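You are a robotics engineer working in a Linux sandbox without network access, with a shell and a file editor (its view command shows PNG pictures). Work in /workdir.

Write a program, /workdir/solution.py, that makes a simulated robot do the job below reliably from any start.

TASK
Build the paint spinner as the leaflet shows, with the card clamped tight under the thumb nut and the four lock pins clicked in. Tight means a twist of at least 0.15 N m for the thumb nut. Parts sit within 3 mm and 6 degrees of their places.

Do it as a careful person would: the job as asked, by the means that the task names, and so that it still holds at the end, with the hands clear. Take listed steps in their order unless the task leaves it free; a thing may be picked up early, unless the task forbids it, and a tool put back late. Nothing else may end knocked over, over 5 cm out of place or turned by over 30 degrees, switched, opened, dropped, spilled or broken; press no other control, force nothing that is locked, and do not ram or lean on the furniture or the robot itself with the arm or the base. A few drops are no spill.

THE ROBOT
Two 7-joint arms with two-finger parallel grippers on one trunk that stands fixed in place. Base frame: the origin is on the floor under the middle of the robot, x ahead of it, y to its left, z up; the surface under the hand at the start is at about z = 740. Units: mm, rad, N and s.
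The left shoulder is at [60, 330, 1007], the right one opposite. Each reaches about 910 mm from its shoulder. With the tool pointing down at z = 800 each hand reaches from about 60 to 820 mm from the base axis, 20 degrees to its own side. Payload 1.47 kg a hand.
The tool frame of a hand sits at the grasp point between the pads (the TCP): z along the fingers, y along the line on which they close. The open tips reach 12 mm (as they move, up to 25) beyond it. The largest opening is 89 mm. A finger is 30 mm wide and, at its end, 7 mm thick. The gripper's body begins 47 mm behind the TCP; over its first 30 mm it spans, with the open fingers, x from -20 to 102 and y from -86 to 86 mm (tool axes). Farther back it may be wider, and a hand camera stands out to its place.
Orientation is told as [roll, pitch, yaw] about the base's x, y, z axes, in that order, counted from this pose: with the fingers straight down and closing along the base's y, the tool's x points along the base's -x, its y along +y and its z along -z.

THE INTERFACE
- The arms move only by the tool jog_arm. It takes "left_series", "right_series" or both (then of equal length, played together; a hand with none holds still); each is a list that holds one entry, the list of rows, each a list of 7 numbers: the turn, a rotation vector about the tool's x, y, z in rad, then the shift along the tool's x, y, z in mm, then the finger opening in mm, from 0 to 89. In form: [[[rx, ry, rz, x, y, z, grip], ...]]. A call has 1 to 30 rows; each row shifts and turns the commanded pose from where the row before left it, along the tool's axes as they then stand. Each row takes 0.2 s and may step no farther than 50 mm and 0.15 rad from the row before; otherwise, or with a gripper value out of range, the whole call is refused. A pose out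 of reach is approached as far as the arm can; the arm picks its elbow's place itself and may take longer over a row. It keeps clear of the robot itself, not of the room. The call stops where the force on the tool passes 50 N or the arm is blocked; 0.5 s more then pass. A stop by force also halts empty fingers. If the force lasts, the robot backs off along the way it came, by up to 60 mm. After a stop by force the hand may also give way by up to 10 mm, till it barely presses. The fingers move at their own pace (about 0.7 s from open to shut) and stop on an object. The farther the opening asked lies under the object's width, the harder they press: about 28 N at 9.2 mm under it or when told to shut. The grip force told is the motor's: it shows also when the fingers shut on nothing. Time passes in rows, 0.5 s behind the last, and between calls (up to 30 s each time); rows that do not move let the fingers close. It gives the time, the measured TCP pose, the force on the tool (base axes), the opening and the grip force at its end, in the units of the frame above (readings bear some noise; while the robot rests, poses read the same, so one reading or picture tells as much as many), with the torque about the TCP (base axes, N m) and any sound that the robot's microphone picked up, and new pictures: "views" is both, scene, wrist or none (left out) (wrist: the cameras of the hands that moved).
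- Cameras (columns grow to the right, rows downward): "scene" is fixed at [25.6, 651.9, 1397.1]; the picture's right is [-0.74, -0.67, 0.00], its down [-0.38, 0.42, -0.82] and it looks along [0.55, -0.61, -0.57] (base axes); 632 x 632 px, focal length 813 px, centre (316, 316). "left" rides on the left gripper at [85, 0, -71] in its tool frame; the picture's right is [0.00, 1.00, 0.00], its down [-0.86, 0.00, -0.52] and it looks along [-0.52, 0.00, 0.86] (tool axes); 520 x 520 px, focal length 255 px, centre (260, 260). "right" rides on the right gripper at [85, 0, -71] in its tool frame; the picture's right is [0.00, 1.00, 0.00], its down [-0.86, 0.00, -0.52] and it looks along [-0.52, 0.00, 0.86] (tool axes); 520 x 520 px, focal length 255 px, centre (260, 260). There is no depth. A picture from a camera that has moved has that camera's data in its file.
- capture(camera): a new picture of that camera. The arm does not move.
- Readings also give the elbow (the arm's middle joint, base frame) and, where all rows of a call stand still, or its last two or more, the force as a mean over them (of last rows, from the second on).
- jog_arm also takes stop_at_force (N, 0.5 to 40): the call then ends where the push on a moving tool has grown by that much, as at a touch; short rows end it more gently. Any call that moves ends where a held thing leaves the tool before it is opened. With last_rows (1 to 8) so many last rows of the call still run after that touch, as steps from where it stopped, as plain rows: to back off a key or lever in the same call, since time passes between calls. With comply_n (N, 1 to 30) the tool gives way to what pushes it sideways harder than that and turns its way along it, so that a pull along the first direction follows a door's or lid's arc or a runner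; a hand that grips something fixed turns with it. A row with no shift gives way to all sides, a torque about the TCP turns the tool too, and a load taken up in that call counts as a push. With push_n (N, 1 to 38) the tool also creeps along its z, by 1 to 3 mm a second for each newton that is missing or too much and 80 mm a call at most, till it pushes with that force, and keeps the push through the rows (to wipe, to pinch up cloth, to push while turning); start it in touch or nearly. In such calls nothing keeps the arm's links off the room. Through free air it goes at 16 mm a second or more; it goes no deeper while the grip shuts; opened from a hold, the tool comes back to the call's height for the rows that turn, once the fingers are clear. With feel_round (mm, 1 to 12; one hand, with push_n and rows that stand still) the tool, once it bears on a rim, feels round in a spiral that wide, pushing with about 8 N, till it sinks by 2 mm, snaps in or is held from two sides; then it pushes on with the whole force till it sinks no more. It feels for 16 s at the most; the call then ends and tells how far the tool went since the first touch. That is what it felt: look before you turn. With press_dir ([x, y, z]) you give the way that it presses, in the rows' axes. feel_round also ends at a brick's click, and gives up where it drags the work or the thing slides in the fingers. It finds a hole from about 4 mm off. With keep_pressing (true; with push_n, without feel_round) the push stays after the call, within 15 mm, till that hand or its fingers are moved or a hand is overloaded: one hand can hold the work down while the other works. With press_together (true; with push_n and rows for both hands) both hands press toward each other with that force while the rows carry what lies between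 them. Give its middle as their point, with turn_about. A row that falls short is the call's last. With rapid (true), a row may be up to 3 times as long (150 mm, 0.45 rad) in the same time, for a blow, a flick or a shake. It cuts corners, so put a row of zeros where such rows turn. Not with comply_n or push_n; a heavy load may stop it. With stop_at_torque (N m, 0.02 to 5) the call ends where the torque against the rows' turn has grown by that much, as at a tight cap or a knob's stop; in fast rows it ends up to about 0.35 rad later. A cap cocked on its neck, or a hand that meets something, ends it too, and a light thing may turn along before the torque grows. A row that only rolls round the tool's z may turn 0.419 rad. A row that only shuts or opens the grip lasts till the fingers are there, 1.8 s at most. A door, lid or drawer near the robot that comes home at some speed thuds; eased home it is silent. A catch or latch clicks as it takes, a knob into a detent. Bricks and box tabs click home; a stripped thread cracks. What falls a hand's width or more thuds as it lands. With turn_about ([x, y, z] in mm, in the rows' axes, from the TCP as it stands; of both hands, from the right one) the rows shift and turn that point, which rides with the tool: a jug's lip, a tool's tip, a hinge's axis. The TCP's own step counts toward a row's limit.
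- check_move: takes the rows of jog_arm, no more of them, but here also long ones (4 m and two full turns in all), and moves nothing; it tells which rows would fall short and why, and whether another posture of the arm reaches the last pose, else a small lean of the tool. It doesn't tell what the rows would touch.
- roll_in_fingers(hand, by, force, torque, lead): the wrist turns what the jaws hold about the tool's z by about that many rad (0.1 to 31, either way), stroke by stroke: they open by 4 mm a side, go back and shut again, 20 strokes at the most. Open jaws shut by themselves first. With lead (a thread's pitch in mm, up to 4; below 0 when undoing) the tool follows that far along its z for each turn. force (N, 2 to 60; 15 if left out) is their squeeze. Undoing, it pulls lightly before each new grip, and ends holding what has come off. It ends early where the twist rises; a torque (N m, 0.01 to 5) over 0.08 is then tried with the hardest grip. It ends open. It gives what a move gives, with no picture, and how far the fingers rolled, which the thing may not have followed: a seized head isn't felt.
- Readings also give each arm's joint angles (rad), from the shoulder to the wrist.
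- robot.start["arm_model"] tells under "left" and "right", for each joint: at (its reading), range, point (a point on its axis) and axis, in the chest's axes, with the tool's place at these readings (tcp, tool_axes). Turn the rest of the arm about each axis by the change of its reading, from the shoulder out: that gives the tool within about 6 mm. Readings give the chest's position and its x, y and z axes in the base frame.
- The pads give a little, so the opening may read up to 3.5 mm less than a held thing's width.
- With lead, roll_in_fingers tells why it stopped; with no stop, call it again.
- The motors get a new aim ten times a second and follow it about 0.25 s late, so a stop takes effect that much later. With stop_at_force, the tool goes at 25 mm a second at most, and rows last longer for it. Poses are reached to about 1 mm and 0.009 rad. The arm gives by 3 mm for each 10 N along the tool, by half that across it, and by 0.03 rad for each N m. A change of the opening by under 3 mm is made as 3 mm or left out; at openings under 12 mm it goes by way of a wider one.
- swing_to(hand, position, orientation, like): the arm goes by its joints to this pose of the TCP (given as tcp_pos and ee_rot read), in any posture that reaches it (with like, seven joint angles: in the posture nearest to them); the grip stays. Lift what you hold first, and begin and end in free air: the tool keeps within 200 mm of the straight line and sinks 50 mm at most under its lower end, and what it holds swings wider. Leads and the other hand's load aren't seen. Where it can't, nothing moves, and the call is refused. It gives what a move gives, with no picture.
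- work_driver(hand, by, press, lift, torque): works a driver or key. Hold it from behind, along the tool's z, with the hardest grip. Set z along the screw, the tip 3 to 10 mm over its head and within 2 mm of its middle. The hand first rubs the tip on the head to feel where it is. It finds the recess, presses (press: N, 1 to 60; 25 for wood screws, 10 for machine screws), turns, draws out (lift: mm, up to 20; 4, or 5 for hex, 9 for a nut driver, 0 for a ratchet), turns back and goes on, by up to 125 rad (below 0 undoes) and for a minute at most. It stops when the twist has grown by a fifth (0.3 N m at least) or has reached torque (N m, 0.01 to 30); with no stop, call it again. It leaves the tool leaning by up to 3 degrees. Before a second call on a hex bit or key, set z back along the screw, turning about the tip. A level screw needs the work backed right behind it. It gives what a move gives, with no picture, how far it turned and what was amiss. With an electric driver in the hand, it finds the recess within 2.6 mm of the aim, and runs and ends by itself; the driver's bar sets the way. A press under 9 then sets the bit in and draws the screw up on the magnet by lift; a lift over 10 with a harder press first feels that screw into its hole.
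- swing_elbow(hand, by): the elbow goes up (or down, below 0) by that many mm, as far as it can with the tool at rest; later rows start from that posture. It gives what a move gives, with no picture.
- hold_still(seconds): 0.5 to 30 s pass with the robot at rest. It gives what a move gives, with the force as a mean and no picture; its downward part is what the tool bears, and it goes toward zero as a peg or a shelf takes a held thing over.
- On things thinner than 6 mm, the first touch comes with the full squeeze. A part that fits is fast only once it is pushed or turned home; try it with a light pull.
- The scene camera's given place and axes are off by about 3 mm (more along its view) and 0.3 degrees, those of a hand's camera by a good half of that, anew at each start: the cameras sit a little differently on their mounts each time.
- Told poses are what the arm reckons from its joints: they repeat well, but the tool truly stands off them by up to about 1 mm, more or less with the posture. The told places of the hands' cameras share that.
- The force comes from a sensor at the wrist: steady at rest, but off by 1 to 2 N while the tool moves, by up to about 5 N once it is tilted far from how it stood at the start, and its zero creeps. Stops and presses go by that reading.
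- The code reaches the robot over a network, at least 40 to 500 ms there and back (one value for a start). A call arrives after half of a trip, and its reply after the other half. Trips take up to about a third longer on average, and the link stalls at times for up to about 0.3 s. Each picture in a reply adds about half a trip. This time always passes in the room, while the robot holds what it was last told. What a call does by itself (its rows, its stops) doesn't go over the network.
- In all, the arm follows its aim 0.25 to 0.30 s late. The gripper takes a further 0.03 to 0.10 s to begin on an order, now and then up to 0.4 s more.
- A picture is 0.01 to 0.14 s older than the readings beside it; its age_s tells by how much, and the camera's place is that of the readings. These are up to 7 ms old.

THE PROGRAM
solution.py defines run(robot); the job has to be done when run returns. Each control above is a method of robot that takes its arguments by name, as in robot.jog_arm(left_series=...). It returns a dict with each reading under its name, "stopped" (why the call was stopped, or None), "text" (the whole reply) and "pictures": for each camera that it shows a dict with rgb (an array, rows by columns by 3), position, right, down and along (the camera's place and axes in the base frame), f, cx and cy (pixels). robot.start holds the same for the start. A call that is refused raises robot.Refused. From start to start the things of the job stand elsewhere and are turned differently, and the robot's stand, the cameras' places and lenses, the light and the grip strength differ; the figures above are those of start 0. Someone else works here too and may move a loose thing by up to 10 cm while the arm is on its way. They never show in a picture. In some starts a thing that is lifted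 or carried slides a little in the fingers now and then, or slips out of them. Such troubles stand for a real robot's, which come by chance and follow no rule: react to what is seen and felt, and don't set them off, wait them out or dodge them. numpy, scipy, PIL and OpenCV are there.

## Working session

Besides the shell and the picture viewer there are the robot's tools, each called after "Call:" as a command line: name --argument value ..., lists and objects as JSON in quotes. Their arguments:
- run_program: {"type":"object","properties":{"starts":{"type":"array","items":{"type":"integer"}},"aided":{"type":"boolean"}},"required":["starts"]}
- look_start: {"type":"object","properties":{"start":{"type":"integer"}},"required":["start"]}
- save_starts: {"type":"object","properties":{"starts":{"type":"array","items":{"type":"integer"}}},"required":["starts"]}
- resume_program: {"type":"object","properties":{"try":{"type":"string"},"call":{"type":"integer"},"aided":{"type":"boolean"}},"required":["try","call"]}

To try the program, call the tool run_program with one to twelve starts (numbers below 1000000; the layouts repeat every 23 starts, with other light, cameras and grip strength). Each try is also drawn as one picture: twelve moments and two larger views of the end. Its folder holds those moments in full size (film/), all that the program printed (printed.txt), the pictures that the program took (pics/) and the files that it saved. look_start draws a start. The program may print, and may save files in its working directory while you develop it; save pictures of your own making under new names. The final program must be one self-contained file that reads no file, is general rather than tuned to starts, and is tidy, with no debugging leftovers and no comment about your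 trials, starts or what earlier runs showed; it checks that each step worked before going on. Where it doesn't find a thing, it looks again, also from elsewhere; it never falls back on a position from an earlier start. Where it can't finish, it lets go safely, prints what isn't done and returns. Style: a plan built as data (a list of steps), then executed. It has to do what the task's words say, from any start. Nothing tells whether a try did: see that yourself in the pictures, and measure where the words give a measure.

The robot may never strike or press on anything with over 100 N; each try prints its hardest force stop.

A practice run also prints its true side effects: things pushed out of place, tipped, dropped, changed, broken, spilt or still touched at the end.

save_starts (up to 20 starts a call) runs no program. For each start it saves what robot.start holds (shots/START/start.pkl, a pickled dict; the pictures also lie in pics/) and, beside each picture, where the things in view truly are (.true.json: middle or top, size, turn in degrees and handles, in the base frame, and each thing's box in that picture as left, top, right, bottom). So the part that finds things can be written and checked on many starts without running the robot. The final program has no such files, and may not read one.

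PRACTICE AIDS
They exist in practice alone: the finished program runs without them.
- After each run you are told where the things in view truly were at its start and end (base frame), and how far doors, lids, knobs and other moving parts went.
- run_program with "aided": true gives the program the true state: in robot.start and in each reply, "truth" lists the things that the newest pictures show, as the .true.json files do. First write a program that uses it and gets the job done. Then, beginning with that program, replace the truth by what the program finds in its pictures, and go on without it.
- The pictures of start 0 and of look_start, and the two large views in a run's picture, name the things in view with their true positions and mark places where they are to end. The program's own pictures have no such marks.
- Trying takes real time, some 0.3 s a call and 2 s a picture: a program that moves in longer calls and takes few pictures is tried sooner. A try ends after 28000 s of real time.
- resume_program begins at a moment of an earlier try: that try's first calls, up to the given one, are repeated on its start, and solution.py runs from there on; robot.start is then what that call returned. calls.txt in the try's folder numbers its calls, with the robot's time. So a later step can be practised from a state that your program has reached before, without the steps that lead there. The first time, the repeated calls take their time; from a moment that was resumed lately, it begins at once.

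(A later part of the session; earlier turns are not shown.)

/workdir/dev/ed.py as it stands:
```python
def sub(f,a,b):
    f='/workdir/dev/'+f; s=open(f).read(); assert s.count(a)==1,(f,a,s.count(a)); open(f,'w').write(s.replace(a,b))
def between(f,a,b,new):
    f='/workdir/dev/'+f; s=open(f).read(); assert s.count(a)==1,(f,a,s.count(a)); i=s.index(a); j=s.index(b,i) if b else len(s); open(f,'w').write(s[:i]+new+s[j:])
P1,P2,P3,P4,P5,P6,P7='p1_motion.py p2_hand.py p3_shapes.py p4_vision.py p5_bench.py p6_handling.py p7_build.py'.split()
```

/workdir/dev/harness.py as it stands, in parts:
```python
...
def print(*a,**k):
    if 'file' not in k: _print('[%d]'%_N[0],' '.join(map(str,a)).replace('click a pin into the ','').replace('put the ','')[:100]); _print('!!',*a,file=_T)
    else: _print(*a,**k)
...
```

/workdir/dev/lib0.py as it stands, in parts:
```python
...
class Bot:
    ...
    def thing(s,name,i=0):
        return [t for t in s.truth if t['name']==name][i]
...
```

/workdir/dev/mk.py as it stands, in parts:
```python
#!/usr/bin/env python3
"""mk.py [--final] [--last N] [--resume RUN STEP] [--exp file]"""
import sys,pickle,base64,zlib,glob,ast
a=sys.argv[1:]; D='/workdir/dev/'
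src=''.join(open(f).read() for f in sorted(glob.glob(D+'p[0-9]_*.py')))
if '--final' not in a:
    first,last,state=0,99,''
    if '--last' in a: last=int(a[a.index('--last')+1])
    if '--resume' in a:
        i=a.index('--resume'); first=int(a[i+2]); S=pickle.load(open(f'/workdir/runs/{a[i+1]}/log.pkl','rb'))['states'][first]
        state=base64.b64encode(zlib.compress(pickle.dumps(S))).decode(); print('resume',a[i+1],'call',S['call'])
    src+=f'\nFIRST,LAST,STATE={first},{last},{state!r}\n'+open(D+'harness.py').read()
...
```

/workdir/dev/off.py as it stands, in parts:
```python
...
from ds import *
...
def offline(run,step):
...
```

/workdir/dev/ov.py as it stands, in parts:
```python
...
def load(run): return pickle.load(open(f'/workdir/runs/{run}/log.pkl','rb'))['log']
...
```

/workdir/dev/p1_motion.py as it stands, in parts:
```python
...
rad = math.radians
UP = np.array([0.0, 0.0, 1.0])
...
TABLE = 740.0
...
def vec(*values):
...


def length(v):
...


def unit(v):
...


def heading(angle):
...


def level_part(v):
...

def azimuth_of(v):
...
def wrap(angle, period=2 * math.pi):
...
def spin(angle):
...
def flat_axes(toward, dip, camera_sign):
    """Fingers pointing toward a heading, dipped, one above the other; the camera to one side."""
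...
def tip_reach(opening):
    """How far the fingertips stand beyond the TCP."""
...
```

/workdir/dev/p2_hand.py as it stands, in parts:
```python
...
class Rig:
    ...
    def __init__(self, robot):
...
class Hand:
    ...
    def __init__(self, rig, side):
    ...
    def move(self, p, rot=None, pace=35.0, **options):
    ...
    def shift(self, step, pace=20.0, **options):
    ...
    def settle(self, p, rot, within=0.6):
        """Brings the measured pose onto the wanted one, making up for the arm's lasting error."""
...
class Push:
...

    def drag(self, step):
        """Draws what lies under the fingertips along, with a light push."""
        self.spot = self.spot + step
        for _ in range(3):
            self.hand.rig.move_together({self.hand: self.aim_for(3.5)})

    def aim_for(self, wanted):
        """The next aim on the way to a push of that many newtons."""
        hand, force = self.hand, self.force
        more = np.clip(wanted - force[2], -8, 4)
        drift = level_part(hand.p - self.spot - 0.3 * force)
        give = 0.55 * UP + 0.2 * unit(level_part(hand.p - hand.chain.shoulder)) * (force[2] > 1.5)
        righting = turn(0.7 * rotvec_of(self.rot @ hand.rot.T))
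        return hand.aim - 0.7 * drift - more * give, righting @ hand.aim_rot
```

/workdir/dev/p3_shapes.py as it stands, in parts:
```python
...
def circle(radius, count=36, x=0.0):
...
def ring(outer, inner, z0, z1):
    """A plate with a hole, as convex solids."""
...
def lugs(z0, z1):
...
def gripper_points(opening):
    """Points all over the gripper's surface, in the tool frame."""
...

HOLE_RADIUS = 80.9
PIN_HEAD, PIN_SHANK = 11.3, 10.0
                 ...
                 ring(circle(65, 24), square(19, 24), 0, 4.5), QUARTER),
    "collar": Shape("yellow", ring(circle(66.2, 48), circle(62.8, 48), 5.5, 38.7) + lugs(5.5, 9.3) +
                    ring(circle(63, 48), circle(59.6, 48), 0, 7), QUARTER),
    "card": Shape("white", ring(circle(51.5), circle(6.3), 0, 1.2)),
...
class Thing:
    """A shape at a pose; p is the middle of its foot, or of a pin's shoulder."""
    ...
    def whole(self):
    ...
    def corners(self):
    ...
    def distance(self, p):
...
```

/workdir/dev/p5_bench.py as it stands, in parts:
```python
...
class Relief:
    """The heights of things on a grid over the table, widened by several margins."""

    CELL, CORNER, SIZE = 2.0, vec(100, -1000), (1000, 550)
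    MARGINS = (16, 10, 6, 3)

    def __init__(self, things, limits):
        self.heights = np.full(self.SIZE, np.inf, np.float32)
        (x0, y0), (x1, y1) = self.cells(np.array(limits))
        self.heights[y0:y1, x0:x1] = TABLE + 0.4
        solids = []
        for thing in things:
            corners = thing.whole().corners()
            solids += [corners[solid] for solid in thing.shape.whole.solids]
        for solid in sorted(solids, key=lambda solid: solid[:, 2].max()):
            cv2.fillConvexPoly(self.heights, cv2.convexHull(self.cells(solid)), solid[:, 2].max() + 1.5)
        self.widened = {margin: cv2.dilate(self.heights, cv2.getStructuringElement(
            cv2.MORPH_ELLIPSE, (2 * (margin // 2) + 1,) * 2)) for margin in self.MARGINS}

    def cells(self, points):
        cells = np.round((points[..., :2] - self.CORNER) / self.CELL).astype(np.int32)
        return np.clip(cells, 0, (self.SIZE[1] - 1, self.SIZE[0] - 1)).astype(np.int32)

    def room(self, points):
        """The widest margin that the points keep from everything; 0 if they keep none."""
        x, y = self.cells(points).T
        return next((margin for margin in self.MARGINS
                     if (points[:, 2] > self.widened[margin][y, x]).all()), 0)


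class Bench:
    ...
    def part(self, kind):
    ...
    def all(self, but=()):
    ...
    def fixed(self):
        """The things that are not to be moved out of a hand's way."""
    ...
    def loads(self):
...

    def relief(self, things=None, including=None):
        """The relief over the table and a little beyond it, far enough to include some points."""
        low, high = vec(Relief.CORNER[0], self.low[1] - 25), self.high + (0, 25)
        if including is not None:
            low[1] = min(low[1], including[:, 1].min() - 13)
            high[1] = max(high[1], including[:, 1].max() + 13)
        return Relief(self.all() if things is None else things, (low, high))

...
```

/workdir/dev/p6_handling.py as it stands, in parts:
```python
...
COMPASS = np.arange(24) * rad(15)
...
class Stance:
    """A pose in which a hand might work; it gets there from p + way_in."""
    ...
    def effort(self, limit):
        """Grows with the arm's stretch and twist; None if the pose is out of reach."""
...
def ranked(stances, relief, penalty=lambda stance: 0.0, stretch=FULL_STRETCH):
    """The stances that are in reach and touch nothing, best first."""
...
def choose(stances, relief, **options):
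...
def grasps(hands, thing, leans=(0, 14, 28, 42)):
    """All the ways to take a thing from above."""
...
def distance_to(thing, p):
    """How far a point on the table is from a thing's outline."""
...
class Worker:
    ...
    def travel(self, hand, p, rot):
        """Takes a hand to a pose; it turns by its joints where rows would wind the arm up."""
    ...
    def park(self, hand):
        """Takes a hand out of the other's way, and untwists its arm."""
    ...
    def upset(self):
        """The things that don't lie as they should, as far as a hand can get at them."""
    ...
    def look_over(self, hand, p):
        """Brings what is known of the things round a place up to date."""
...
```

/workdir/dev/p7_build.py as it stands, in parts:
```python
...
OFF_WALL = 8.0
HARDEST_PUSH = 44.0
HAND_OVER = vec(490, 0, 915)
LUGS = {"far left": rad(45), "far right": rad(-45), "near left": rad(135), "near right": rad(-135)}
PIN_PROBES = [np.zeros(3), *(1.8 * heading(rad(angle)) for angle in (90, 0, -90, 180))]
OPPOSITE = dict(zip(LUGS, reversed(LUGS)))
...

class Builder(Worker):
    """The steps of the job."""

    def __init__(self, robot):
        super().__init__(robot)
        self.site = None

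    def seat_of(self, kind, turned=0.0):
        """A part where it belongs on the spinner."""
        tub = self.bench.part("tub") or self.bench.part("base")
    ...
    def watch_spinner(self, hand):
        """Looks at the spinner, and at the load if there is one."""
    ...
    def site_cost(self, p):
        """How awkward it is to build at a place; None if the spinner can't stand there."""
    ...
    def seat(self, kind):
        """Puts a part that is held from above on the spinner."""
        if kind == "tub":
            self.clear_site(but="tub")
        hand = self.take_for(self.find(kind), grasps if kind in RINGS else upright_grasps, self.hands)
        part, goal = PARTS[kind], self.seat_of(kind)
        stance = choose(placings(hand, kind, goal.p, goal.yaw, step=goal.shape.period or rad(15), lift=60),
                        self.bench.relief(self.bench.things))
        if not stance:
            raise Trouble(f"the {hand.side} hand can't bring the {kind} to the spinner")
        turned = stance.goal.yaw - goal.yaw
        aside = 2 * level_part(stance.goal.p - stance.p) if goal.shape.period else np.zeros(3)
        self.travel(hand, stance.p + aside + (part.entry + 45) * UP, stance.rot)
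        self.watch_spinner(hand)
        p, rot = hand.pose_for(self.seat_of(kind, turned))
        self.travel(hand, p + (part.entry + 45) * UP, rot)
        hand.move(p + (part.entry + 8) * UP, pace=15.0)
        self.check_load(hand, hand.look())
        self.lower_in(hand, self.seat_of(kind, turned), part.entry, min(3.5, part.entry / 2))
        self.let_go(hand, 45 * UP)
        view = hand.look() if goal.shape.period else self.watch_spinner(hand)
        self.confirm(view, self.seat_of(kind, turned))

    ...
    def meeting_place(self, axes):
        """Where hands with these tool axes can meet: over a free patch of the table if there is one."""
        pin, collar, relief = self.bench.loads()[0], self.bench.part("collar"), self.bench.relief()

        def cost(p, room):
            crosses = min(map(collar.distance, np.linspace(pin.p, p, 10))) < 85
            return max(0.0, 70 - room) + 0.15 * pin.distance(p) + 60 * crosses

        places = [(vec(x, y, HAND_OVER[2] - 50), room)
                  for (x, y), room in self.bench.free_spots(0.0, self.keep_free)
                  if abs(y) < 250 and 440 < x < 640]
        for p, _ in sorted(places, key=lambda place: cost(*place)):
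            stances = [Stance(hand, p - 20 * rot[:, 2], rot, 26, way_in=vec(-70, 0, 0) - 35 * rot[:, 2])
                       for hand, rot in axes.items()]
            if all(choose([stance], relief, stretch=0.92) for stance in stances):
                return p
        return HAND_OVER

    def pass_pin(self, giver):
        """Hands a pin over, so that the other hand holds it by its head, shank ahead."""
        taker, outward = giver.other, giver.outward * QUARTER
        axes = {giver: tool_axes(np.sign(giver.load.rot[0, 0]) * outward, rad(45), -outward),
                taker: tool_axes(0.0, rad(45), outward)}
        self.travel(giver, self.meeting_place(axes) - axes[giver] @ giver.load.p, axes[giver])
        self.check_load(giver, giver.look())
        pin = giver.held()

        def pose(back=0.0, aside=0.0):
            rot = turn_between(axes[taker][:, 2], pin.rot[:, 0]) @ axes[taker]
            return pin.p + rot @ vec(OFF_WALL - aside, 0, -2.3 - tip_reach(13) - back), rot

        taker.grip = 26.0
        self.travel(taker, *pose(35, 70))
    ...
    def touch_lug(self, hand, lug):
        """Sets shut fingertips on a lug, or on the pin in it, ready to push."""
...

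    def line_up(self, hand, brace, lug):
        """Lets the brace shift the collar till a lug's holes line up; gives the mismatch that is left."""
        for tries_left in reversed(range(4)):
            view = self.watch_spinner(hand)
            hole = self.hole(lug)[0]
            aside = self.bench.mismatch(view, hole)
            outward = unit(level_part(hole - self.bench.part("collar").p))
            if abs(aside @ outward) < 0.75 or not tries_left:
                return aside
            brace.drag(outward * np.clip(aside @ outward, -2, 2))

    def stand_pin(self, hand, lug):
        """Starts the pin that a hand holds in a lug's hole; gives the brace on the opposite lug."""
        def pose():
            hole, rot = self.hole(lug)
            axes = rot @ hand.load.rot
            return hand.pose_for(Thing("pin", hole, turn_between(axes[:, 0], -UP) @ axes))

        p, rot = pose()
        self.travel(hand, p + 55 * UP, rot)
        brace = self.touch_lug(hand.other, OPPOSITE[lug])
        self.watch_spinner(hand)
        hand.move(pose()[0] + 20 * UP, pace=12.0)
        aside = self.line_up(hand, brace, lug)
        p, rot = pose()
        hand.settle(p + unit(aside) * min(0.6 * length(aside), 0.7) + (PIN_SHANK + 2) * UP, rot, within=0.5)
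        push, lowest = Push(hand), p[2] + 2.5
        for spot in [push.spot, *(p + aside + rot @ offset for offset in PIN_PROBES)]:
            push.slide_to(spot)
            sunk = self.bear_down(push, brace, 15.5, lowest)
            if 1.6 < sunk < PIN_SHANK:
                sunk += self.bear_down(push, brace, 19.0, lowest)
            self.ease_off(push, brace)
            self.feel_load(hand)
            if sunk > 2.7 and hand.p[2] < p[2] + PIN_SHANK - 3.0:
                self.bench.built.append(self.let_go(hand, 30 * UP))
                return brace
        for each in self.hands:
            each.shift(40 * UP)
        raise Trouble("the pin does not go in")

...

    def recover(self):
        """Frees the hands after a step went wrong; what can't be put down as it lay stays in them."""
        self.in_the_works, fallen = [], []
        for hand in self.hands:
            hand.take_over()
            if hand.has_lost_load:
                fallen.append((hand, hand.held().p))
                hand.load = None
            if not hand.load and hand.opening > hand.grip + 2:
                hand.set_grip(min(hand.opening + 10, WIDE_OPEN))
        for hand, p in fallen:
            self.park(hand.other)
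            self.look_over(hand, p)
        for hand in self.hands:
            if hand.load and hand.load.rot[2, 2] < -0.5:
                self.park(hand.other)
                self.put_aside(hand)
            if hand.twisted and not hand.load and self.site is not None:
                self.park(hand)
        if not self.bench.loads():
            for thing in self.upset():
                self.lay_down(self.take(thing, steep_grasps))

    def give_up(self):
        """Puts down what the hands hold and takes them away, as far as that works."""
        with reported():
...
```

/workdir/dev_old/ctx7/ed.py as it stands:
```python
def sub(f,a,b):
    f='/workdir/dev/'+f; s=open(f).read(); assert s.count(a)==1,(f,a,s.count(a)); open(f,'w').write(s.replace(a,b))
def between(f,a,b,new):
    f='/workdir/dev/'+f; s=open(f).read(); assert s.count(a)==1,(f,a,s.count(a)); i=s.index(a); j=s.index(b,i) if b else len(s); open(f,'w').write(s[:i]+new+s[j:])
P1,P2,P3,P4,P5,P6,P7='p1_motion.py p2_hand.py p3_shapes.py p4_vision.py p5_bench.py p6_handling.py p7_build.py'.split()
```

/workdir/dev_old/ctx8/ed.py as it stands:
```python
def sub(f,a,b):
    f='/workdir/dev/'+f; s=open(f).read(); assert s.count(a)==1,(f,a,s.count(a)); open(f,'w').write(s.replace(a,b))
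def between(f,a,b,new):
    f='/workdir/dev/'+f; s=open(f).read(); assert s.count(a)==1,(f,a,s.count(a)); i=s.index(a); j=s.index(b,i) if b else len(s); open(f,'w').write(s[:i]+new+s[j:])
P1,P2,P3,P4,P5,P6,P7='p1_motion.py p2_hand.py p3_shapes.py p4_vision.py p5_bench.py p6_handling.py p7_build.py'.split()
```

```bash
cd /workdir/dev; cat > _e.py <<'EOF'
from ed import *
between(P2,'    def drag(self, step):','    def aim_for(self, wanted):','')
between(P7,'    def line_up(self, hand, brace, lug):','    def stand_pin(self, hand, lug):','''    def line_up(self, hand, lug):
        """Nudges the collar by its wall, from one side or the other, till a lug's two holes line up."""
        def mismatch():
            view = self.watch_spinner(hand)
            hole = self.hole(lug)[0]
            return self.bench.mismatch(view, hole) @ unit(level_part(hole - collar.p))

        collar = self.bench.part("collar")
        first = mismatch()
        if abs(first) < 0.8:
            return
        pusher = hand if first < 0 else hand.other
        if pusher is not hand:
            hole, rot = self.hole(OPPOSITE[lug])
            self.travel(pusher, hole + OFF_WALL * rot[:, 0] + 40 * UP, rot)
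        points = gripper_points(round(pusher.opening)) @ pusher.rot.T + pusher.p - collar.p
        gap = np.linalg.norm(points[points[:, 2] < collar.shape.top, :2], axis=1).min() - COLLAR_RADIUS
        home, inward = pusher.aim, unit(level_part(collar.p - pusher.p))
        for reach in gap + np.arange(0, 4.5, 0.7):
            pusher.move(home + reach * inward, pace=2.0)
            if mismatch() * np.sign(first) < 0.45:
                break
        pusher.move(home)

''')
sub(P7,'''        brace = self.touch_lug(hand.other, OPPOSITE[lug])
        self.watch_spinner(hand)
        hand.move(pose()[0] + 20 * UP, pace=12.0)
        aside = self.line_up(hand, brace, lug)
        p, rot = pose()
''','''        self.watch_spinner(hand)
        hand.move(pose()[0] + 20 * UP, pace=12.0)
        if sum(thing.kind == "pin" for thing in self.bench.built) < 2:
            self.line_up(hand, lug)
        brace = self.touch_lug(hand.other, OPPOSITE[lug])
        view = self.watch_spinner(hand)
        p, rot = pose()
        aside = self.bench.mismatch(view, self.hole(lug)[0])
''')
sub(P3,'HOLE_RADIUS = 80.9','COLLAR_RADIUS, HOLE_RADIUS = 66.2, 80.9')
sub(P3,'ring(circle(66.2, 48), circle(62.8, 48), 5.5, 38.7) + lugs(5.5, 9.3) +\n                    ring(','ring(circle(COLLAR_RADIUS, 48), circle(62.8, 48), 5.5, 38.7) +\n                    lugs(5.5, 9.3) + ring(')
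EOF
python3 _e.py; grep -n "def tip_reach" -A48 p3_shapes.py p1_motion.py | cut -d- -f3- | head -80; cd ..; python3 dev/mk.py --resume 053_start94 10 --last 10
```

```text
p1_motion.py:118:def tip_reach(opening):
    """How far the fingertips stand beyond the TCP."""
    return math.sqrt(55.0 ** 2 - (opening / 2 - 9.5) ** 2) - 30.0


class Chain:
    """The kinematics of one arm."""

    def __init__(self, model, chest, chest_axes):
        axes = np.array(chest_axes, float)
        self.zero = np.array(model["at"], float)
        self.low, self.high = np.array(model["range"], float).T
        self.points = np.array(model["point"], float) @ axes + chest
        self.axes = np.array([unit(a) for a in model["axis"]]) @ axes
        self.tcp = np.array(model["tcp"], float) @ axes + chest
        u, _, vt = np.linalg.svd((np.array(model["tool_axes"], float) @ axes).T)
        self.tool = u @ vt
        self.shoulder = self.points[0]
        self.span = length(self.points[3] - self.shoulder) + length(self.points[4] - self.points[3])
        self.wrist = (self.points[4] - self.tcp) @ self.tool

    def stretch(self, p, rot):
        """How nearly straight the arm is at a pose: 1 is the end of its reach."""
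        x, y, z = (self.shoulder - p) @ rot
        return math.hypot(math.hypot(x, y) - length(self.wrist[:2]), z - self.wrist[2]) / self.span

    def is_folded(self, p, rot):
        """Whether a pose brings the wrist too near the shoulder."""
        return length(level_part(p + self.wrist[2] * rot[:, 2] - self.shoulder)) < 260

    def forward(self, q):
        rot, shift = np.eye(3), np.zeros(3)
        points, axes = np.empty((7, 3)), np.empty((7, 3))
        for i in range(7):
            points[i], axes[i] = rot @ self.points[i] + shift, rot @ self.axes[i]
            rot = turn(axes[i] * (q[i] - self.zero[i])) @ rot
            shift = points[i] - rot @ self.points[i]
        return rot @ self.tcp + shift, rot @ self.tool, points, axes

    def solve(self, q, p, rot, rounds=12, tidy=0.0):
        """Joint angles near q for a pose, and by how many mm they miss it."""
        q = np.array(q, float)
        for _ in range(rounds):
            at, axes_now, points, axes = self.forward(q)
            error = np.r_[(p - at) / 300, cv2.Rodrigues(rot @ axes_now.T)[0].ravel()]
            if length(error) < 1e-3 and not tidy:
                break
            jac = np.vstack([np.cross(axes, at - points).T / 300, axes.T])
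            inverse = jac.T @ np.linalg.inv(jac @ jac.T + 1e-3 * np.eye(6))
resume 053_start94 call 346
2402 lines
```

Call:
resume_program --try "053_start94" --call 346 --aided true

```text
start 94: the program ran to its end; ended at 752 s after 88 calls; force stops 0; side effects: none; picture: runs/055_start94/film.png
truly, at the start (base frame, mm): spinner base middle [683.0, -37.0, 768.0], turned 179.0 degrees; drip tub middle [650.0, 194.0, 755.0], turned 92.0 degrees; thrust bearing middle [451.0, -145.0, 745.0], turned 70.0 degrees; spinner platter middle [457.0, 126.0, 758.0], turned -112.0 degrees; spin card middle [494.0, -241.0, 759.0], turned -87.0 degrees; splash collar middle [576.0, -412.0, 759.0], turned -48.0 degrees; thumb nut middle [664.0, -144.0, 747.0], turned 18.0 degrees; lock pin middle [457.0, 295.0, 747.0], turned 97.0 degrees; lock pin middle [591.0, -152.0, 747.0], turned -16.0 degrees; lock pin middle [419.0, -99.0, 747.0], turned 8.0 degrees; lock pin middle [615.0, -213.0, 747.0], turned 2.0 degrees; card rest middle [494.0, -241.0, 749.0], turned -87.0 degrees; pin holder middle [505.0, -50.0, 748.0], turned -90.0 degrees; platter rest middle [505.0, 125.0, 749.0], turned -90.0 degrees
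truly, at the end (base frame, mm): spinner base middle [595.0, 0.0, 768.0], turned 180.0 degrees; drip tub middle [594.0, 1.0, 777.0], turned 91.0 degrees; spinner platter middle [595.0, 1.0, 801.0], turned 170.0 degrees; spin card middle [595.0, 1.0, 802.0], turned -132.0 degrees; splash collar middle [594.0, 1.0, 806.0], turned 0.0 degrees; thumb nut middle [595.0, 1.0, 810.0], turned -65.0 degrees; lock pin middle [457.0, 295.0, 747.0], turned 97.0 degrees; lock pin middle [651.0, 58.0, 797.0], turned -45.0 degrees; lock pin middle [419.0, -99.0, 747.0], turned 8.0 degrees; lock pin middle [615.0, -213.0, 747.0], turned 2.0 degrees; pin holder middle [505.0, -50.0, 748.0], turned -90.0 degrees; platter rest middle [505.0, 125.0, 749.0], turned -90.0 degrees; card rest middle [494.0, -241.0, 749.0], turned -88.0 degrees; spinner leaflet middle [899.0, -45.0, 873.0], turned -90.0 degrees
[434] The paint spinner is built.
calls 434 time 751.6
```

```bash
cd /workdir; r=$(ls runs | tail -1); grep "line_up\|fit mismatch\|^!!\|snap" runs/$r/trace.txt | sed 's/ q\[.*\]//' | cut -c1-150;  python3 dev/t_stand.py $r | grep probe
```

```text
     fit mismatch tub p[596.44   1.2  762.  ] moved [-0.   -1.41  0.  ] turned 0.1 tilt 0.0 q0.44 err [1.4 1.2 0. ] tilt0 dyaw 0.3
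   385 673s l lock>stand_pin>line_up p[653.1  59.6 842.3] w14.0 F[-0.6 -0.1 -0.1] T[ 0.03 -0.09  0.  ] 
     fit mismatch tub p[596.45   1.13 762.  ] moved [-0.09 -1.29  0.  ] turned 0.0 tilt 0.0 q0.42 err [1.4 1.1 0. ] tilt0 dyaw 0.4
   388 676s l lock>stand_pin>line_up p[652.3  59.5 842.1] w14.0 F[-0.3  0.2  0.2] T[ 0.   -0.05  0.  ] 
     fit mismatch tub p[596.48   1.07 762.  ] moved [ 0.55 -0.92  0.  ] turned 0.0 tilt 0.0 q0.43 err [1.5 1.1 0. ] tilt0 dyaw 0.4
   391 679s l lock>stand_pin>line_up p[658.8  65.7 842.3] w14.0 F[-0.3 -0.2  0.7] T[ 0.01 -0.04 -0.01] 
     fit mismatch tub p[596.46   1.22 762.  ] moved [ 0.61 -0.78  0.  ] turned 0.1 tilt 0.0 q0.50 err [1.5 1.2 0. ] tilt0 dyaw 0.4
   418 726s l stand_pin>bear_down>move_together p[658.1  65.2 823. ] w14.0 F[ 2.  -1.1 16.1] T[-0.13 -0.01  0.02] heard: snap
   418 726s r stand_pin>bear_down>move_together p[533.1 -62.7 820.6] w0.0 F[ 0.8 -1.1 13.3] T[0.05 0.01 0.05] heard: snap
!! The paint spinner is built.
     probe 418 658.1  65.2 823.  F  2.  -1.1 16.1
```

```bash
cd /workdir/dev; sed -n 60,118p p1_motion.py; cat > _e.py <<'EOF'
from ed import *
sub(P7,'''class Builder(Worker):
''','''def clears_spinner(points, middle):
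    """Whether points keep off the spinner, whose base is narrower than its tub and lugs."""
    least = np.interp(points[:, 2] - TABLE, (17, 19, 40, 42, 95, 97), (62, 69, 69, 94, 94, 0))
    return (np.linalg.norm((points - middle)[:, :2], axis=1) > least).all()


def sweeps(hands, thing, middle, relief):
    """Slanting poses beside a thing under the spinner's rim, each with a stroke that sweeps it out."""
    strokes = {}
    for hand, toward, sign, dip, side, beyond in itertools.product(
            hands, COMPASS, (1, -1), (rad(40), rad(52), rad(64)), (1, -1), (4.5, 0.0)):
        rot, way = flat_axes(toward, dip, sign), heading(toward)
        along = side * np.cross(UP, way)
        tip = (vec(*thing.p[:2], TABLE + 2 + 7 * math.cos(dip)) + beyond * way -
               (thing.shape.radius + 20) * along)
        stance = Stance(hand, tip - tip_reach(0) * rot[:, 2], rot, 0, 10 - 2 * beyond,
                        -45 / math.cos(dip) * rot[:, 2])
        path = [stance.way_in, stance.way_in / 2, *np.outer((0, 25, 50, 75), along), 75 * along + stance.way_in]
        points = np.vstack([stance.points() + step for step in path])
        if (clears_spinner(points, middle) and relief.room(points)
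                and length((thing.p + 70 * along - middle)[:2]) > 92):
            strokes[stance] = 75 * along
    return strokes


class Builder(Worker):
''')
sub(P7,'''    def recover(self):
''','''    def sweep_out(self, thing):
        """Brings a small thing out from under the spinner's rim, if no hand can get at it there."""
        middle, relief = self.bench.part("tub").p, self.bench.relief(self.bench.all([thing, *self.bench.built]))
        if choose(grasps(self.hands, thing), self.bench.relief(self.bench.fixed())):
            return
        strokes = sweeps(self.hands, thing, middle, relief)
        stance = choose(strokes, relief)
        if not stance:
            return
        hand = stance.hand
        self.park(hand.other)
        hand.grip = 0.0
        self.travel(hand, stance.p + stance.way_in, stance.rot)
        hand.settle(stance.p + stance.way_in, stance.rot, within=1.0)
        if not hand.move(stance.p, pace=4.0, stop_at_force=3.0):
            hand.shift(strokes[stance], pace=4.0, stop_at_force=4.0)
        hand.shift(stance.way_in, pace=8.0)
        self.bench.things.remove(thing)
        self.look_over(hand, thing.p)

    def recover(self):
''')
sub(P7,'''        if not self.bench.loads():
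            for thing in self.upset():''','''        if not self.bench.loads():
            tub = self.bench.part("tub")
            for thing in [thing for thing in self.bench.things if thing.shape.radius < 20]:
                if tub and 60 < thing.distance(tub.p) < 110 and thing.p[2] < TABLE + 10:
                    self.sweep_out(thing)
            for thing in self.upset():''')
sub(P7,'''            return max(0.0, 70 - room) + 0.15 * pin.distance(p) + 60 * crosses
''','''            near_edge = max(0.0, 190 - (p[0] - self.bench.low[0]))
            return max(0.0, 70 - room) + 0.15 * pin.distance(p) + 60 * crosses + 0.6 * near_edge
''')
sub(P7,'''        """Where hands with these tool axes can meet: over a free patch of the table if there is one."""''','''        """Where hands with these tool axes can meet: over a free patch far from the edge, if they can."""''')
sub(P7,'''        self.travel(giver, self.meeting_place(axes) - axes[giver] @ giver.load.p, axes[giver])
''','''        place = self.meeting_place(axes)
        for at, rot in ((place - 75 * UP, giver.aim_rot), (place, axes[giver])):
            self.travel(giver, at - rot @ giver.load.p, rot)
''')
EOF
python3 _e.py
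cat > t_sweep.py <<'EOF'
import sys,time; sys.path.insert(0,'/workdir/dev')
from off import *
for run in ('053_start94','053_start87','053_start86','053_start92'):
    b=offline(run,11); tub=b.bench.part('tub'); print(run,tub.p.round())
    full=b.bench.relief(b.bench.fixed()); rel=b.bench.relief([t for t in b.bench.things if t.kind!='pin'])
    for r in (69,76,84,92):
        row=''
        for az in range(-180,180,15):
            pin=Thing('pin',vec(*(tub.p+r*heading(rad(az)))[:2],746.6),spin(rad(az+70)))
            if not rel.room(pin.corners()+2*UP): row+='#'; continue
            if choose(grasps(b.hands,pin),full): row+='.'; continue
            t=time.time(); s=choose(sweeps(b.hands,pin,tub.p,rel),rel); dt=time.time()-t; row+='S' if s else 'X'
        print(r,row,round(dt,1))
EOF
time python3 t_sweep.py
```

```text
def level_part(v):
    return vec(v[0], v[1], 0.0)


def azimuth_of(v):
    return math.atan2(v[1], v[0])


def wrap(angle, period=2 * math.pi):
    return (angle + period / 2) % period - period / 2


def turn(rotvec):
    return cv2.Rodrigues(np.asarray(rotvec, float))[0]


def rotvec_of(matrix):
    return Rotation.from_matrix(matrix).as_rotvec()


def angle_between(rot, other):
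    return length(rotvec_of(rot.T @ other))


def spin(angle):
    return turn(UP * angle)


def turn_between(a, b):
    """The smallest turn that takes direction a to direction b."""
    axis = np.cross(unit(a), unit(b))
    return turn(unit(axis) * math.atan2(length(axis), float(unit(a) @ unit(b))))


def poses_between(start, stop, pace, long_way=False):
    """Even steps from one pose to another, the turn split into a lean and a roll."""
    (p0, rot0), (p1, rot1) = start, stop
    lean = rotvec_of(turn_between(rot0[:, 2], rot1[:, 2]))
    roll = rotvec_of((turn(lean) @ rot0).T @ rot1)[2]
    roll -= long_way * math.copysign(2 * math.pi, roll)
    count = max(1, math.ceil(max(length(p1 - p0) / pace, math.hypot(length(lean), roll) / 0.13)))
    return [(p0 + (p1 - p0) * t, turn(lean * t) @ rot0 @ spin(roll * t))
            for t in np.arange(1, count + 1) / count]


def tool_axes(camera_side, lean=0.0, lean_to=None):
    """Fingers down with the camera toward camera_side, then leant to point toward lean_to."""
    toward = heading(camera_side if lean_to is None else lean_to)
    return turn(np.cross(toward, UP) * lean) @ spin(camera_side + math.pi) @ FINGERS_DOWN


def flat_axes(toward, dip, camera_sign):
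    """Fingers pointing toward a heading, dipped, one above the other; the camera to one side."""
    return tool_axes(toward + camera_sign * QUARTER, QUARTER - dip, toward)


def tip_reach(opening):
Still running in the background as job /tmp/bash_jobs.1000/82a68ece175d (pid 14180).
```

```bash
kill -- -$(cat /tmp/bash_jobs.1000/82a68ece175d/pid); cat /tmp/bash_jobs.1000/82a68ece175d/stdout | tail -22; cd /workdir/dev; grep -n "def gripper_boxes" -A32 p3_shapes.py
```

```text
    """Even steps from one pose to another, the turn split into a lean and a roll."""
    (p0, rot0), (p1, rot1) = start, stop
    lean = rotvec_of(turn_between(rot0[:, 2], rot1[:, 2]))
    roll = rotvec_of((turn(lean) @ rot0).T @ rot1)[2]
    roll -= long_way * math.copysign(2 * math.pi, roll)
    count = max(1, math.ceil(max(length(p1 - p0) / pace, math.hypot(length(lean), roll) / 0.13)))
    return [(p0 + (p1 - p0) * t, turn(lean * t) @ rot0 @ spin(roll * t))
            for t in np.arange(1, count + 1) / count]


def tool_axes(camera_side, lean=0.0, lean_to=None):
    """Fingers down with the camera toward camera_side, then leant to point toward lean_to."""
    toward = heading(camera_side if lean_to is None else lean_to)
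    return turn(np.cross(toward, UP) * lean) @ spin(camera_side + math.pi) @ FINGERS_DOWN


def flat_axes(toward, dip, camera_sign):
    """Fingers pointing toward a heading, dipped, one above the other; the camera to one side."""
    return tool_axes(toward + camera_sign * QUARTER, QUARTER - dip, toward)


def tip_reach(opening):
61:def gripper_boxes(opening):
62-    """The gripper with its camera and wrist in the tool frame, as x, y and z ranges."""
63-    end, gap = tip_reach(opening), opening / 2
64-    finger = [(-15, 15, gap, gap + 7, end - 42, end),
65-              (-8, 8, gap, gap + 13, end - 42, end - 7),
66-              (-18, 18, gap, gap + 22, end - 54, end - 36),
67-              (-18, 18, 8, gap + 36, -50, end - 52),
68-              (-20, 20, 8, 52 + 0.4 * opening, -80, end - 60)]
69-    boxes = finger + [(x0, x1, -y1, -y0, z0, z1) for x0, x1, y0, y1, z0, z1 in finger]
70-    return np.array(boxes + [(-30, 30, -50, 50, -85, -47), (-38, 38, -54, 54, -150, -70),
71-                             (-58, 0, -17, 17, -125, -82), (30, 80, -10, 10, -140, -85),
72-                             (72, 112, -17, 17, -102, -64), (-48, 48, -48, 48, -330, -140)], float)
73-
74-
75-@functools.lru_cache(maxsize=None)
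76-def gripper_points(opening):
77-    """Points all over the gripper's surface, in the tool frame."""
78-    faces = []
79-    for ranges in gripper_boxes(opening):
80-        ticks = [np.linspace(a, b, math.ceil((b - a) / 6) + 1) for a, b in ranges.reshape(3, 2)]
81-        grid = np.stack(np.meshgrid(*ticks), axis=-1)
82-        outside = np.ones(grid.shape[:3], bool)
83-        outside[1:-1, 1:-1, 1:-1] = False
84-        faces.append(grid[outside])
85-    return np.vstack(faces)
86-
87-
88-class Shape:
89-    """Convex solids of one colour; period is the turn after which they look the same.
90-
91-    bulk are the solids that take up room, where these are not just those that show in the colour;
92-    rough is how far the true outline strays from the solids'.
93-    """
```

```bash
cd /workdir/dev; cat > _e.py <<'EOF'
from ed import *
between(P7,'def sweeps(hands, thing, middle, relief):','class Builder(Worker):','''def sweeps(hands, thing, middle, relief):
    """Slanting poses beside a thing under the spinner's rim, each with a stroke that sweeps it out."""
    inward, strokes = azimuth_of(middle - thing.p), {}
    for hand, skew, sign, dip, side, beyond in itertools.product(
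            hands, (0, 20, -20, 40, -40, 55, -55), (1, -1), (rad(42), rad(56)), (1, -1), (4.5, 0.0)):
        rot, way = flat_axes(inward + rad(skew), dip, sign), heading(inward + rad(skew))
        along = side * np.cross(UP, way)
        tip = (vec(*thing.p[:2], TABLE + 2 + 7 * math.cos(dip)) + beyond * way -
               (thing.shape.radius + 20) * along)
        if length((thing.p + 70 * along - middle)[:2]) > 92:
            strokes[Stance(hand, tip - tip_reach(0) * rot[:, 2], rot, 0, 10 - 2 * beyond,
                           -45 / math.cos(dip) * rot[:, 2])] = 75 * along
    for stance in ranked(strokes, relief):
        way_in, stroke = stance.way_in, strokes[stance]
        path = [way_in, way_in / 2, *np.outer(np.linspace(0, 1, 4), stroke), stroke + way_in]
        if all(clears_spinner(points, middle) and relief.room(points)
               for points in (stance.points() + step for step in path)):
            yield stance, stroke


''')
sub(P7,'''        strokes = sweeps(self.hands, thing, middle, relief)
        stance = choose(strokes, relief)
''','''        stance, stroke = next(sweeps(self.hands, thing, middle, relief), (None, None))
''')
sub(P7,'hand.shift(strokes[stance], pace','hand.shift(stroke, pace')
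EOF
python3 _e.py
cat > t_sweep.py <<'EOF'
import sys,time; sys.path.insert(0,'/workdir/dev')
from off import *
for run in sys.argv[1:]:
    b=offline(run,11); tub=b.bench.part('tub'); print(run,tub.p.round())
    full=b.bench.relief(b.bench.fixed()); rel=b.bench.relief([t for t in b.bench.things if t.kind!='pin'])
    for r in (70,84):
        row=''; t=time.time()
        for az in (-135,-90,-45,0,45,90,135,180):
            pin=Thing('pin',vec(*(tub.p+r*heading(rad(az)))[:2],746.6),spin(rad(az+70)))
            if not rel.room(pin.corners()+2*UP): row+='#'; continue
            if choose(grasps(b.hands,pin),full): row+='.'; continue
            s=next(sweeps(b.hands,pin,tub.p,rel),None); row+='S' if s else 'X'
        print(r,row,round(time.time()-t,1),flush=True)
EOF
(timeout 60 python3 t_sweep.py 053_start94 053_start86 & timeout 60 python3 t_sweep.py 053_start87 053_start92 > ../tmp/b.txt; wait; cat ../tmp/b.txt)
```

```text
053_start94 [596.  -0. 762.]
70 XXXXXXX# 1.9
84 #XXXXXX# 1.6
053_start86 [ 505. -211.  762.]
70 XXXXXXXX 3.4
84 XXXXXXXX 3.5
053_start87 [645.   1. 762.]
70 XXXXXXX# 1.7
84 XXXXXX## 1.4
053_start92 [599.  79. 762.]
70 XXXXXX#X 2.1
84 XXXXXX## 1.8
```

```bash
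cd /workdir/dev; cat > _e.py <<'EOF'
from ed import *
between(P7,'def clears_spinner(points, middle):','class Builder(Worker):','''def sweeps(hands, thing, middle):
    """Slanting poses beside a thing under the spinner's rim, each with a stroke that sweeps it out."""
    inward, strokes = azimuth_of(middle - thing.p), {}
    for hand, skew, sign, dip, side, beyond in itertools.product(
            hands, (0, 20, -20, 40, -40, 60, -60), (1, -1), (rad(37), rad(50)), (1, -1), (4.5, 0.5, -3)):
        rot, way = flat_axes(inward + rad(skew), dip, sign), heading(inward + rad(skew))
        along = side * np.cross(UP, way)
        tip = (vec(*thing.p[:2], TABLE + 3 + 7 * math.cos(dip)) + beyond * way -
               (thing.shape.radius + 20) * along)
        if length((thing.p + 70 * along - middle)[:2]) > 92:
            strokes[Stance(hand, tip - tip_reach(0) * rot[:, 2], rot, 0, 20 - 4 * beyond,
                           -45 / math.cos(dip) * rot[:, 2])] = 75 * along
    return strokes


''')
between(P7,'    def sweep_out(self, thing):','        hand = stance.hand\n        self.park(hand.other)\n        hand.grip = 0.0','''    def sweep_out(self, thing):
        """Brings a small thing out from under the spinner's rim, if no hand can get at it there."""
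        if choose(grasps(self.hands, thing), self.bench.relief(self.bench.fixed())):
            return
        layers = {z: self.bench.relief(self.bench.all([thing]), below=z) for z in (*OVERHANGS, np.inf)}
        strokes = sweeps(self.hands, thing, self.bench.part("tub").p)

        def is_free(stance):
            way_in, stroke = stance.way_in, strokes[stance]
            path = [*np.outer(np.linspace(0, 1, 6), stroke), way_in / 2, way_in, way_in + stroke]
            return all(relief.room(points[points[:, 2] < z])
                       for points in (stance.points() + step for step in path)
                       for z, relief in layers.items())

        stance = next(filter(is_free, ranked(strokes, layers[OVERHANGS[0]])), None)
        if not stance:
            return
''')
sub(P7,'hand.shift(stroke, pace','hand.shift(strokes[stance], pace')
sub(P7,'''HAND_OVER = vec(490, 0, 915)
''','''HAND_OVER = vec(490, 0, 915)
OVERHANGS = (TABLE + 20.5, TABLE + 44.5)
''')
sub(P5,'''    """The heights of things on a grid over the table, widened by several margins."""
''','''    """The heights of things on a grid over the table, widened by several margins.

    It leaves out what overhangs above the height given as below.
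    """
''')
sub(P5,'def __init__(self, things, limits):','def __init__(self, things, limits, below):')
sub(P5,'''            solids += [corners[solid] for solid in thing.shape.whole.solids]
''','''            solids += [corners[solid] for solid in thing.shape.whole.solids
                       if corners[solid][:, 2].min() < below]
''')
sub(P5,'def relief(self, things=None, including=None):','def relief(self, things=None, including=None, below=np.inf):')
sub(P5,'else things, (low, high))','else things, (low, high), below)')
EOF
python3 _e.py
cat > t_sweep.py <<'EOF'
import sys,time; sys.path.insert(0,'/workdir/dev')
from off import *
class Done(Exception): pass
def stop(*a): raise Done
for run in sys.argv[1:]:
    b=offline(run,11); tub=b.bench.part('tub'); print(run,tub.p.round()); b.park=stop
    b.bench.things=[t for t in b.bench.things if t.kind!='pin']
    full=b.bench.relief(b.bench.fixed()); rel=b.bench.relief(b.bench.things)
    for r in (69,76,84):
        row=''; t=time.time()
        for az in (-135,-90,-45,0,45,90,135,180):
            pin=Thing('pin',vec(*(tub.p+r*heading(rad(az)))[:2],746.6),spin(rad(az+70)))
            if not rel.room(pin.corners()+2*UP): row+='#'; continue
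            if choose(grasps(b.hands,pin),full): row+='.'; continue
            try: b.sweep_out(pin); row+='X'
            except Done: row+='S'
        print(r,row,round(time.time()-t,1),flush=True)
EOF
(timeout 90 python3 t_sweep.py 053_start94 053_start86 & timeout 90 python3 t_sweep.py 053_start87 053_start92 > ../tmp/b.txt; wait; cat ../tmp/b.txt)
```

```text
053_start94 [596.  -0. 762.]
69 XXXXXXX# 2.2
76 XSXXXSX# 2.3
84 #SXXXSX# 1.7
053_start86 [ 505. -211.  762.]
69 XXXXXXXX 2.7
76 XXXXXSXS 3.3
84 XXXXXSXS 3.4
053_start87 [645.   1. 762.]
69 XXXXXXX# 2.0
76 XSXXXSX# 2.0
84 XSXXXS## 1.5
053_start92 [599.  79. 762.]
69 XXXXXX#X 2.2
76 XSXXXS## 1.8
84 XSXXXS## 1.8
```

```bash
cd /workdir/dev; cat > _t.py <<'EOF'
import sys,time; sys.path.insert(0,'/workdir/dev')
from off import *
b=offline('053_start94',11); tub=b.bench.part('tub'); b.bench.things=[t for t in b.bench.things if t.kind!='pin']
layers = {z: b.bench.relief(b.bench.all(), below=z) for z in (*OVERHANGS, np.inf)}
for az in (-45,135):
  pin=Thing('pin',vec(*(tub.p+83*heading(rad(az)))[:2],746.6),spin(rad(az+90)))
  st=sweeps(b.hands,pin,tub.p); n=0
  print(az,len(st),'reach',sum(s.effort(.99) is not None for s in st),'room',sum(s.effort(.99) is not None and layers[OVERHANGS[0]].room(s.points())>0 for s in st))
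  for s in ranked(st,layers[OVERHANGS[0]]):
    n+=1
    if n>14: break
    bad=[]
    for k,step in enumerate([*np.outer(np.linspace(0, 1, 6), st[s]), s.way_in / 2, s.way_in, s.way_in + st[s]]):
        P=s.points()+step
        for z,rel in layers.items():
            Q=P[P[:,2]<z]; x,y=rel.cells(Q).T; B=Q[Q[:,2]<=rel.widened[3][y,x]]
            if len(B): bad.append((k,len(B),int(np.linalg.norm((B-tub.p)[:,:2],axis=1).min()),int(B[:,2].mean()-740)))
    print(s.hand.side[0],round(np.degrees(wrap(azimuth_of(s.rot[:,2])-rad(az+180)))),round(np.degrees(math.asin(-s.rot[2,2]))),s.cost,bad[:6])
EOF
timeout 60 python3 _t.py
```

```text
-45 192 reach 36 room 12
r -20 50 2.0 [(0, 7, 68, 15), (0, 7, 68, 15), (1, 6, 68, 16), (1, 80, 68, 21), (2, 1, 68, 11), (2, 165, 68, 20)]
r -20 50 2.0 [(0, 7, 68, 15), (0, 7, 68, 15), (1, 6, 68, 16), (1, 80, 68, 21), (2, 1, 68, 11), (2, 165, 68, 20)]
r -20 37 2.0 [(0, 3, 69, 14), (0, 3, 69, 14), (1, 1, 69, 14), (1, 53, 69, 15), (2, 1, 70, 14), (2, 127, 70, 15)]
r -20 50 18.0 [(1, 52, 74, 18), (2, 111, 73, 18), (3, 90, 76, 18), (4, 9, 82, 15), (5, 1, 241, 76)]
r -20 37 2.0 [(0, 3, 69, 14), (0, 3, 69, 14), (1, 1, 69, 14), (1, 53, 69, 15), (2, 1, 70, 14), (2, 127, 70, 15)]
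r -20 50 18.0 [(1, 52, 74, 18), (2, 111, 73, 18), (3, 90, 76, 18), (4, 9, 82, 15)]
r -20 37 18.0 [(1, 36, 75, 13), (2, 89, 75, 14), (3, 70, 77, 14), (4, 10, 83, 26), (5, 47, 232, 63), (8, 52, 261, 98)]
r -20 37 18.0 [(1, 36, 75, 13), (2, 89, 75, 14), (3, 70, 77, 14), (4, 7, 83, 11)]
r -20 50 32 [(1, 36, 77, 16), (2, 76, 77, 16), (3, 62, 79, 16), (4, 5, 85, 10), (5, 2, 241, 74)]
r -20 50 32 [(1, 36, 77, 16), (2, 76, 77, 16), (3, 62, 79, 16), (4, 5, 85, 10)]
r -20 37 32 [(1, 28, 79, 13), (2, 61, 78, 14), (3, 48, 80, 14), (4, 10, 86, 42), (5, 53, 232, 63), (8, 58, 264, 98)]
r -20 37 32 [(1, 28, 79, 13), (2, 61, 78, 14), (3, 48, 80, 14), (4, 4, 86, 10)]
135 192 reach 156 room 18
l 0 50 2.0 [(1, 81, 73, 22), (2, 205, 73, 20), (3, 133, 73, 21), (4, 3, 84, 12), (4, 3, 84, 12), (4, 25, 74, 18)]
l 0 50 2.0 [(1, 81, 73, 22), (2, 205, 73, 20), (3, 133, 73, 21), (4, 3, 84, 12), (4, 3, 84, 12), (4, 25, 74, 18)]
r 0 50 2.0 [(1, 81, 73, 22), (2, 205, 73, 20), (3, 133, 73, 21), (4, 3, 84, 12), (4, 3, 84, 12), (4, 25, 74, 18)]
l -20 50 2.0 [(0, 5, 68, 17), (0, 10, 68, 15), (1, 2, 68, 16), (1, 109, 68, 21), (2, 1, 68, 11), (2, 194, 68, 20)]
r 0 50 2.0 [(1, 81, 73, 22), (2, 205, 73, 20), (3, 133, 73, 21), (4, 3, 84, 12), (4, 3, 84, 12), (4, 25, 74, 18)]
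l -20 50 2.0 [(0, 5, 68, 17), (0, 10, 68, 15), (1, 2, 68, 16), (1, 109, 68, 21), (2, 1, 68, 11), (2, 194, 68, 20)]
l 0 50 18.0 [(1, 57, 77, 19), (2, 153, 77, 18), (3, 99, 77, 19), (4, 1, 87, 11), (4, 1, 87, 11), (4, 15, 78, 15)]
l 0 50 18.0 [(1, 57, 77, 19), (2, 153, 77, 18), (3, 99, 77, 19), (4, 1, 87, 11), (4, 1, 87, 11), (4, 15, 78, 15)]
l -20 50 18.0 [(1, 75, 73, 20), (2, 142, 73, 19), (3, 96, 76, 19), (4, 11, 82, 15)]
r 0 50 18.0 [(1, 57, 77, 19), (2, 153, 77, 18), (3, 99, 77, 19), (4, 1, 87, 11), (4, 1, 87, 11), (4, 15, 78, 15)]
l -20 50 18.0 [(1, 75, 73, 20), (2, 142, 73, 19), (3, 96, 76, 19), (4, 11, 82, 15)]
r 0 50 18.0 [(1, 57, 77, 19), (2, 153, 77, 18), (3, 99, 77, 19), (4, 1, 87, 11), (4, 1, 87, 11), (4, 15, 78, 15)]
l -20 50 32 [(1, 49, 76, 16), (2, 99, 77, 17), (3, 68, 79, 17), (4, 6, 85, 17)]
l 0 50 32 [(1, 38, 80, 16), (2, 106, 80, 16), (3, 62, 80, 16), (4, 8, 81, 11), (5, 17, 92, 10), (5, 17, 92, 10)]
```

```bash
cd /workdir/dev; cat > _e.py <<'EOF'
from ed import *
sub(P7,'''        layers = {z: self.bench.relief(self.bench.all([thing]), below=z) for z in (*OVERHANGS, np.inf)}
''','''        layers = [self.bench.relief(self.bench.all([thing]), below=z) for z in (*OVERHANGS, np.inf)]
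''')
sub(P7,'''            return all(relief.room(points[points[:, 2] < z])
                       for points in (stance.points() + step for step in path)
                       for z, relief in layers.items())
''','''            return all(relief.room(points[np.searchsorted(OVERHANGS, points[:, 2]) == layer])
                       for points in (stance.points() + step for step in path)
                       for layer, relief in enumerate(layers))
''')
sub(P7,'ranked(strokes, layers[OVERHANGS[0]])','ranked(strokes, layers[0])')
EOF
python3 _e.py; (timeout 90 python3 t_sweep.py 053_start94 053_start86 & timeout 90 python3 t_sweep.py 053_start87 053_start92 > ../tmp/b.txt; wait; cat ../tmp/b.txt)
```

```text
053_start94 [596.  -0. 762.]
69 XSXXXSX# 2.0
76 XSSXXSX# 2.1
84 #SSXSSX# 1.7
053_start86 [ 505. -211.  762.]
69 XXXXXXXX 2.8
76 SXXXXSSS 2.8
84 SXXXXSSS 2.8
053_start87 [645.   1. 762.]
69 XXXXXXX# 1.9
76 XSXXXSX# 2.0
84 XSXXXS## 1.4
053_start92 [599.  79. 762.]
69 XXXXXX#X 2.2
76 XSSXXS## 1.8
84 XSSXSS## 1.7
```

```bash
cd /workdir/dev; cat > _t.py <<'EOF'
import sys,time,glob; sys.path.insert(0,'/workdir/dev')
from off import *
tot=ok=0
for n in list(range(74,83))+list(range(84,98)):
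    run=('052' if n<86 else '053')+f'_start{n}'
    try: b=offline(run,11)
    except KeyError: continue
    tub=b.bench.part('tub'); b.bench.things=[t for t in b.bench.things if t.kind!='pin']
    places=[vec(*tub.p[:2],TABLE)+r*heading(a) for r in (25,35,45,60) for a in COMPASS]
    good=[p for p in places if b.site_cost(p) is not None]
    free=[p for p in places if all(distance_to(t,p)>63 for t in b.bench.things)]
    rows=[]
    for r in (70,83):
        row=''
        for az in (-135,-90,-45,0,45,90,135,180):
            q=tub.p+r*heading(rad(az))
            if min(distance_to(t,q) for t in b.bench.things)<7: row+='#'; continue
            f=lambda L:any(length((q-p)[:2])>102 for p in L)
            row+='S' if f(good) else 'r' if f(free) else 'X'
        rows.append(row)
    print(run,tub.p[:2].round(),len(good),len(free),*rows)
EOF
timeout 100 python3 _t.py
```

```text
052_start74 [547.   2.] 58 58 SSSSSSS# SSSSSSS#
052_start75 [596. -29.] 48 56 SSSXSSS# SSSSSSS#
052_start76 [550.  60.] 59 61 SSSSSSS# SSSSSSS#
052_start77 [638.  -1.] 8 52 SSSXSSS# SSSrSS##
052_start78 [557.  -7.] 66 66 SSSSSSSS SSSSSSS#
052_start79 [595.   0.] 50 54 SSSXSSS# SSSSSSS#
052_start80 [596.  -2.] 53 58 SSSSSSS# SSSSSSS#
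052_start82 [639.  -0.] 6 52 rSrXrSr# SSSrSSS#
052_start84 [596.  70.] 33 54 SSSXSSS# SSSSSSS#
052_start85 [625.  -1.] 59 86 SSSSSSSr SSSSSSSS
053_start86 [ 505. -211.] 18 93 SSSrrrrS SSSrrrSS
053_start87 [645.   1.] 6 57 rrrXSSr# SSSSSSS#
053_start88 [552. -79.] 19 56 rrrrSSSS SrrS#SSS
053_start89 [645.   1.] 2 54 rrrXrrr# SSSrSSS#
053_start90 [551.   1.] 62 62 SSSSSSSS SSSSSSS#
053_start91 [596.   4.] 50 58 SSSSSSS# SSSSSSS#
053_start92 [599.  79.] 24 53 rrrXSSSS SSrSSS#S
053_start93 [590. -49.] 42 52 SSSXSSS# #SSSSSS#
053_start94 [596.  -0.] 51 57 SSSSSSS# SSSSSSS#
053_start95 [565.  52.] 75 75 SSSSSSSS SSSSSSS#
053_start96 [642.   2.] 7 54 rSrXrSr# SSSrSSS#
053_start97 [550.   2.] 61 61 SSSSSSSS SSSSSSS#
```

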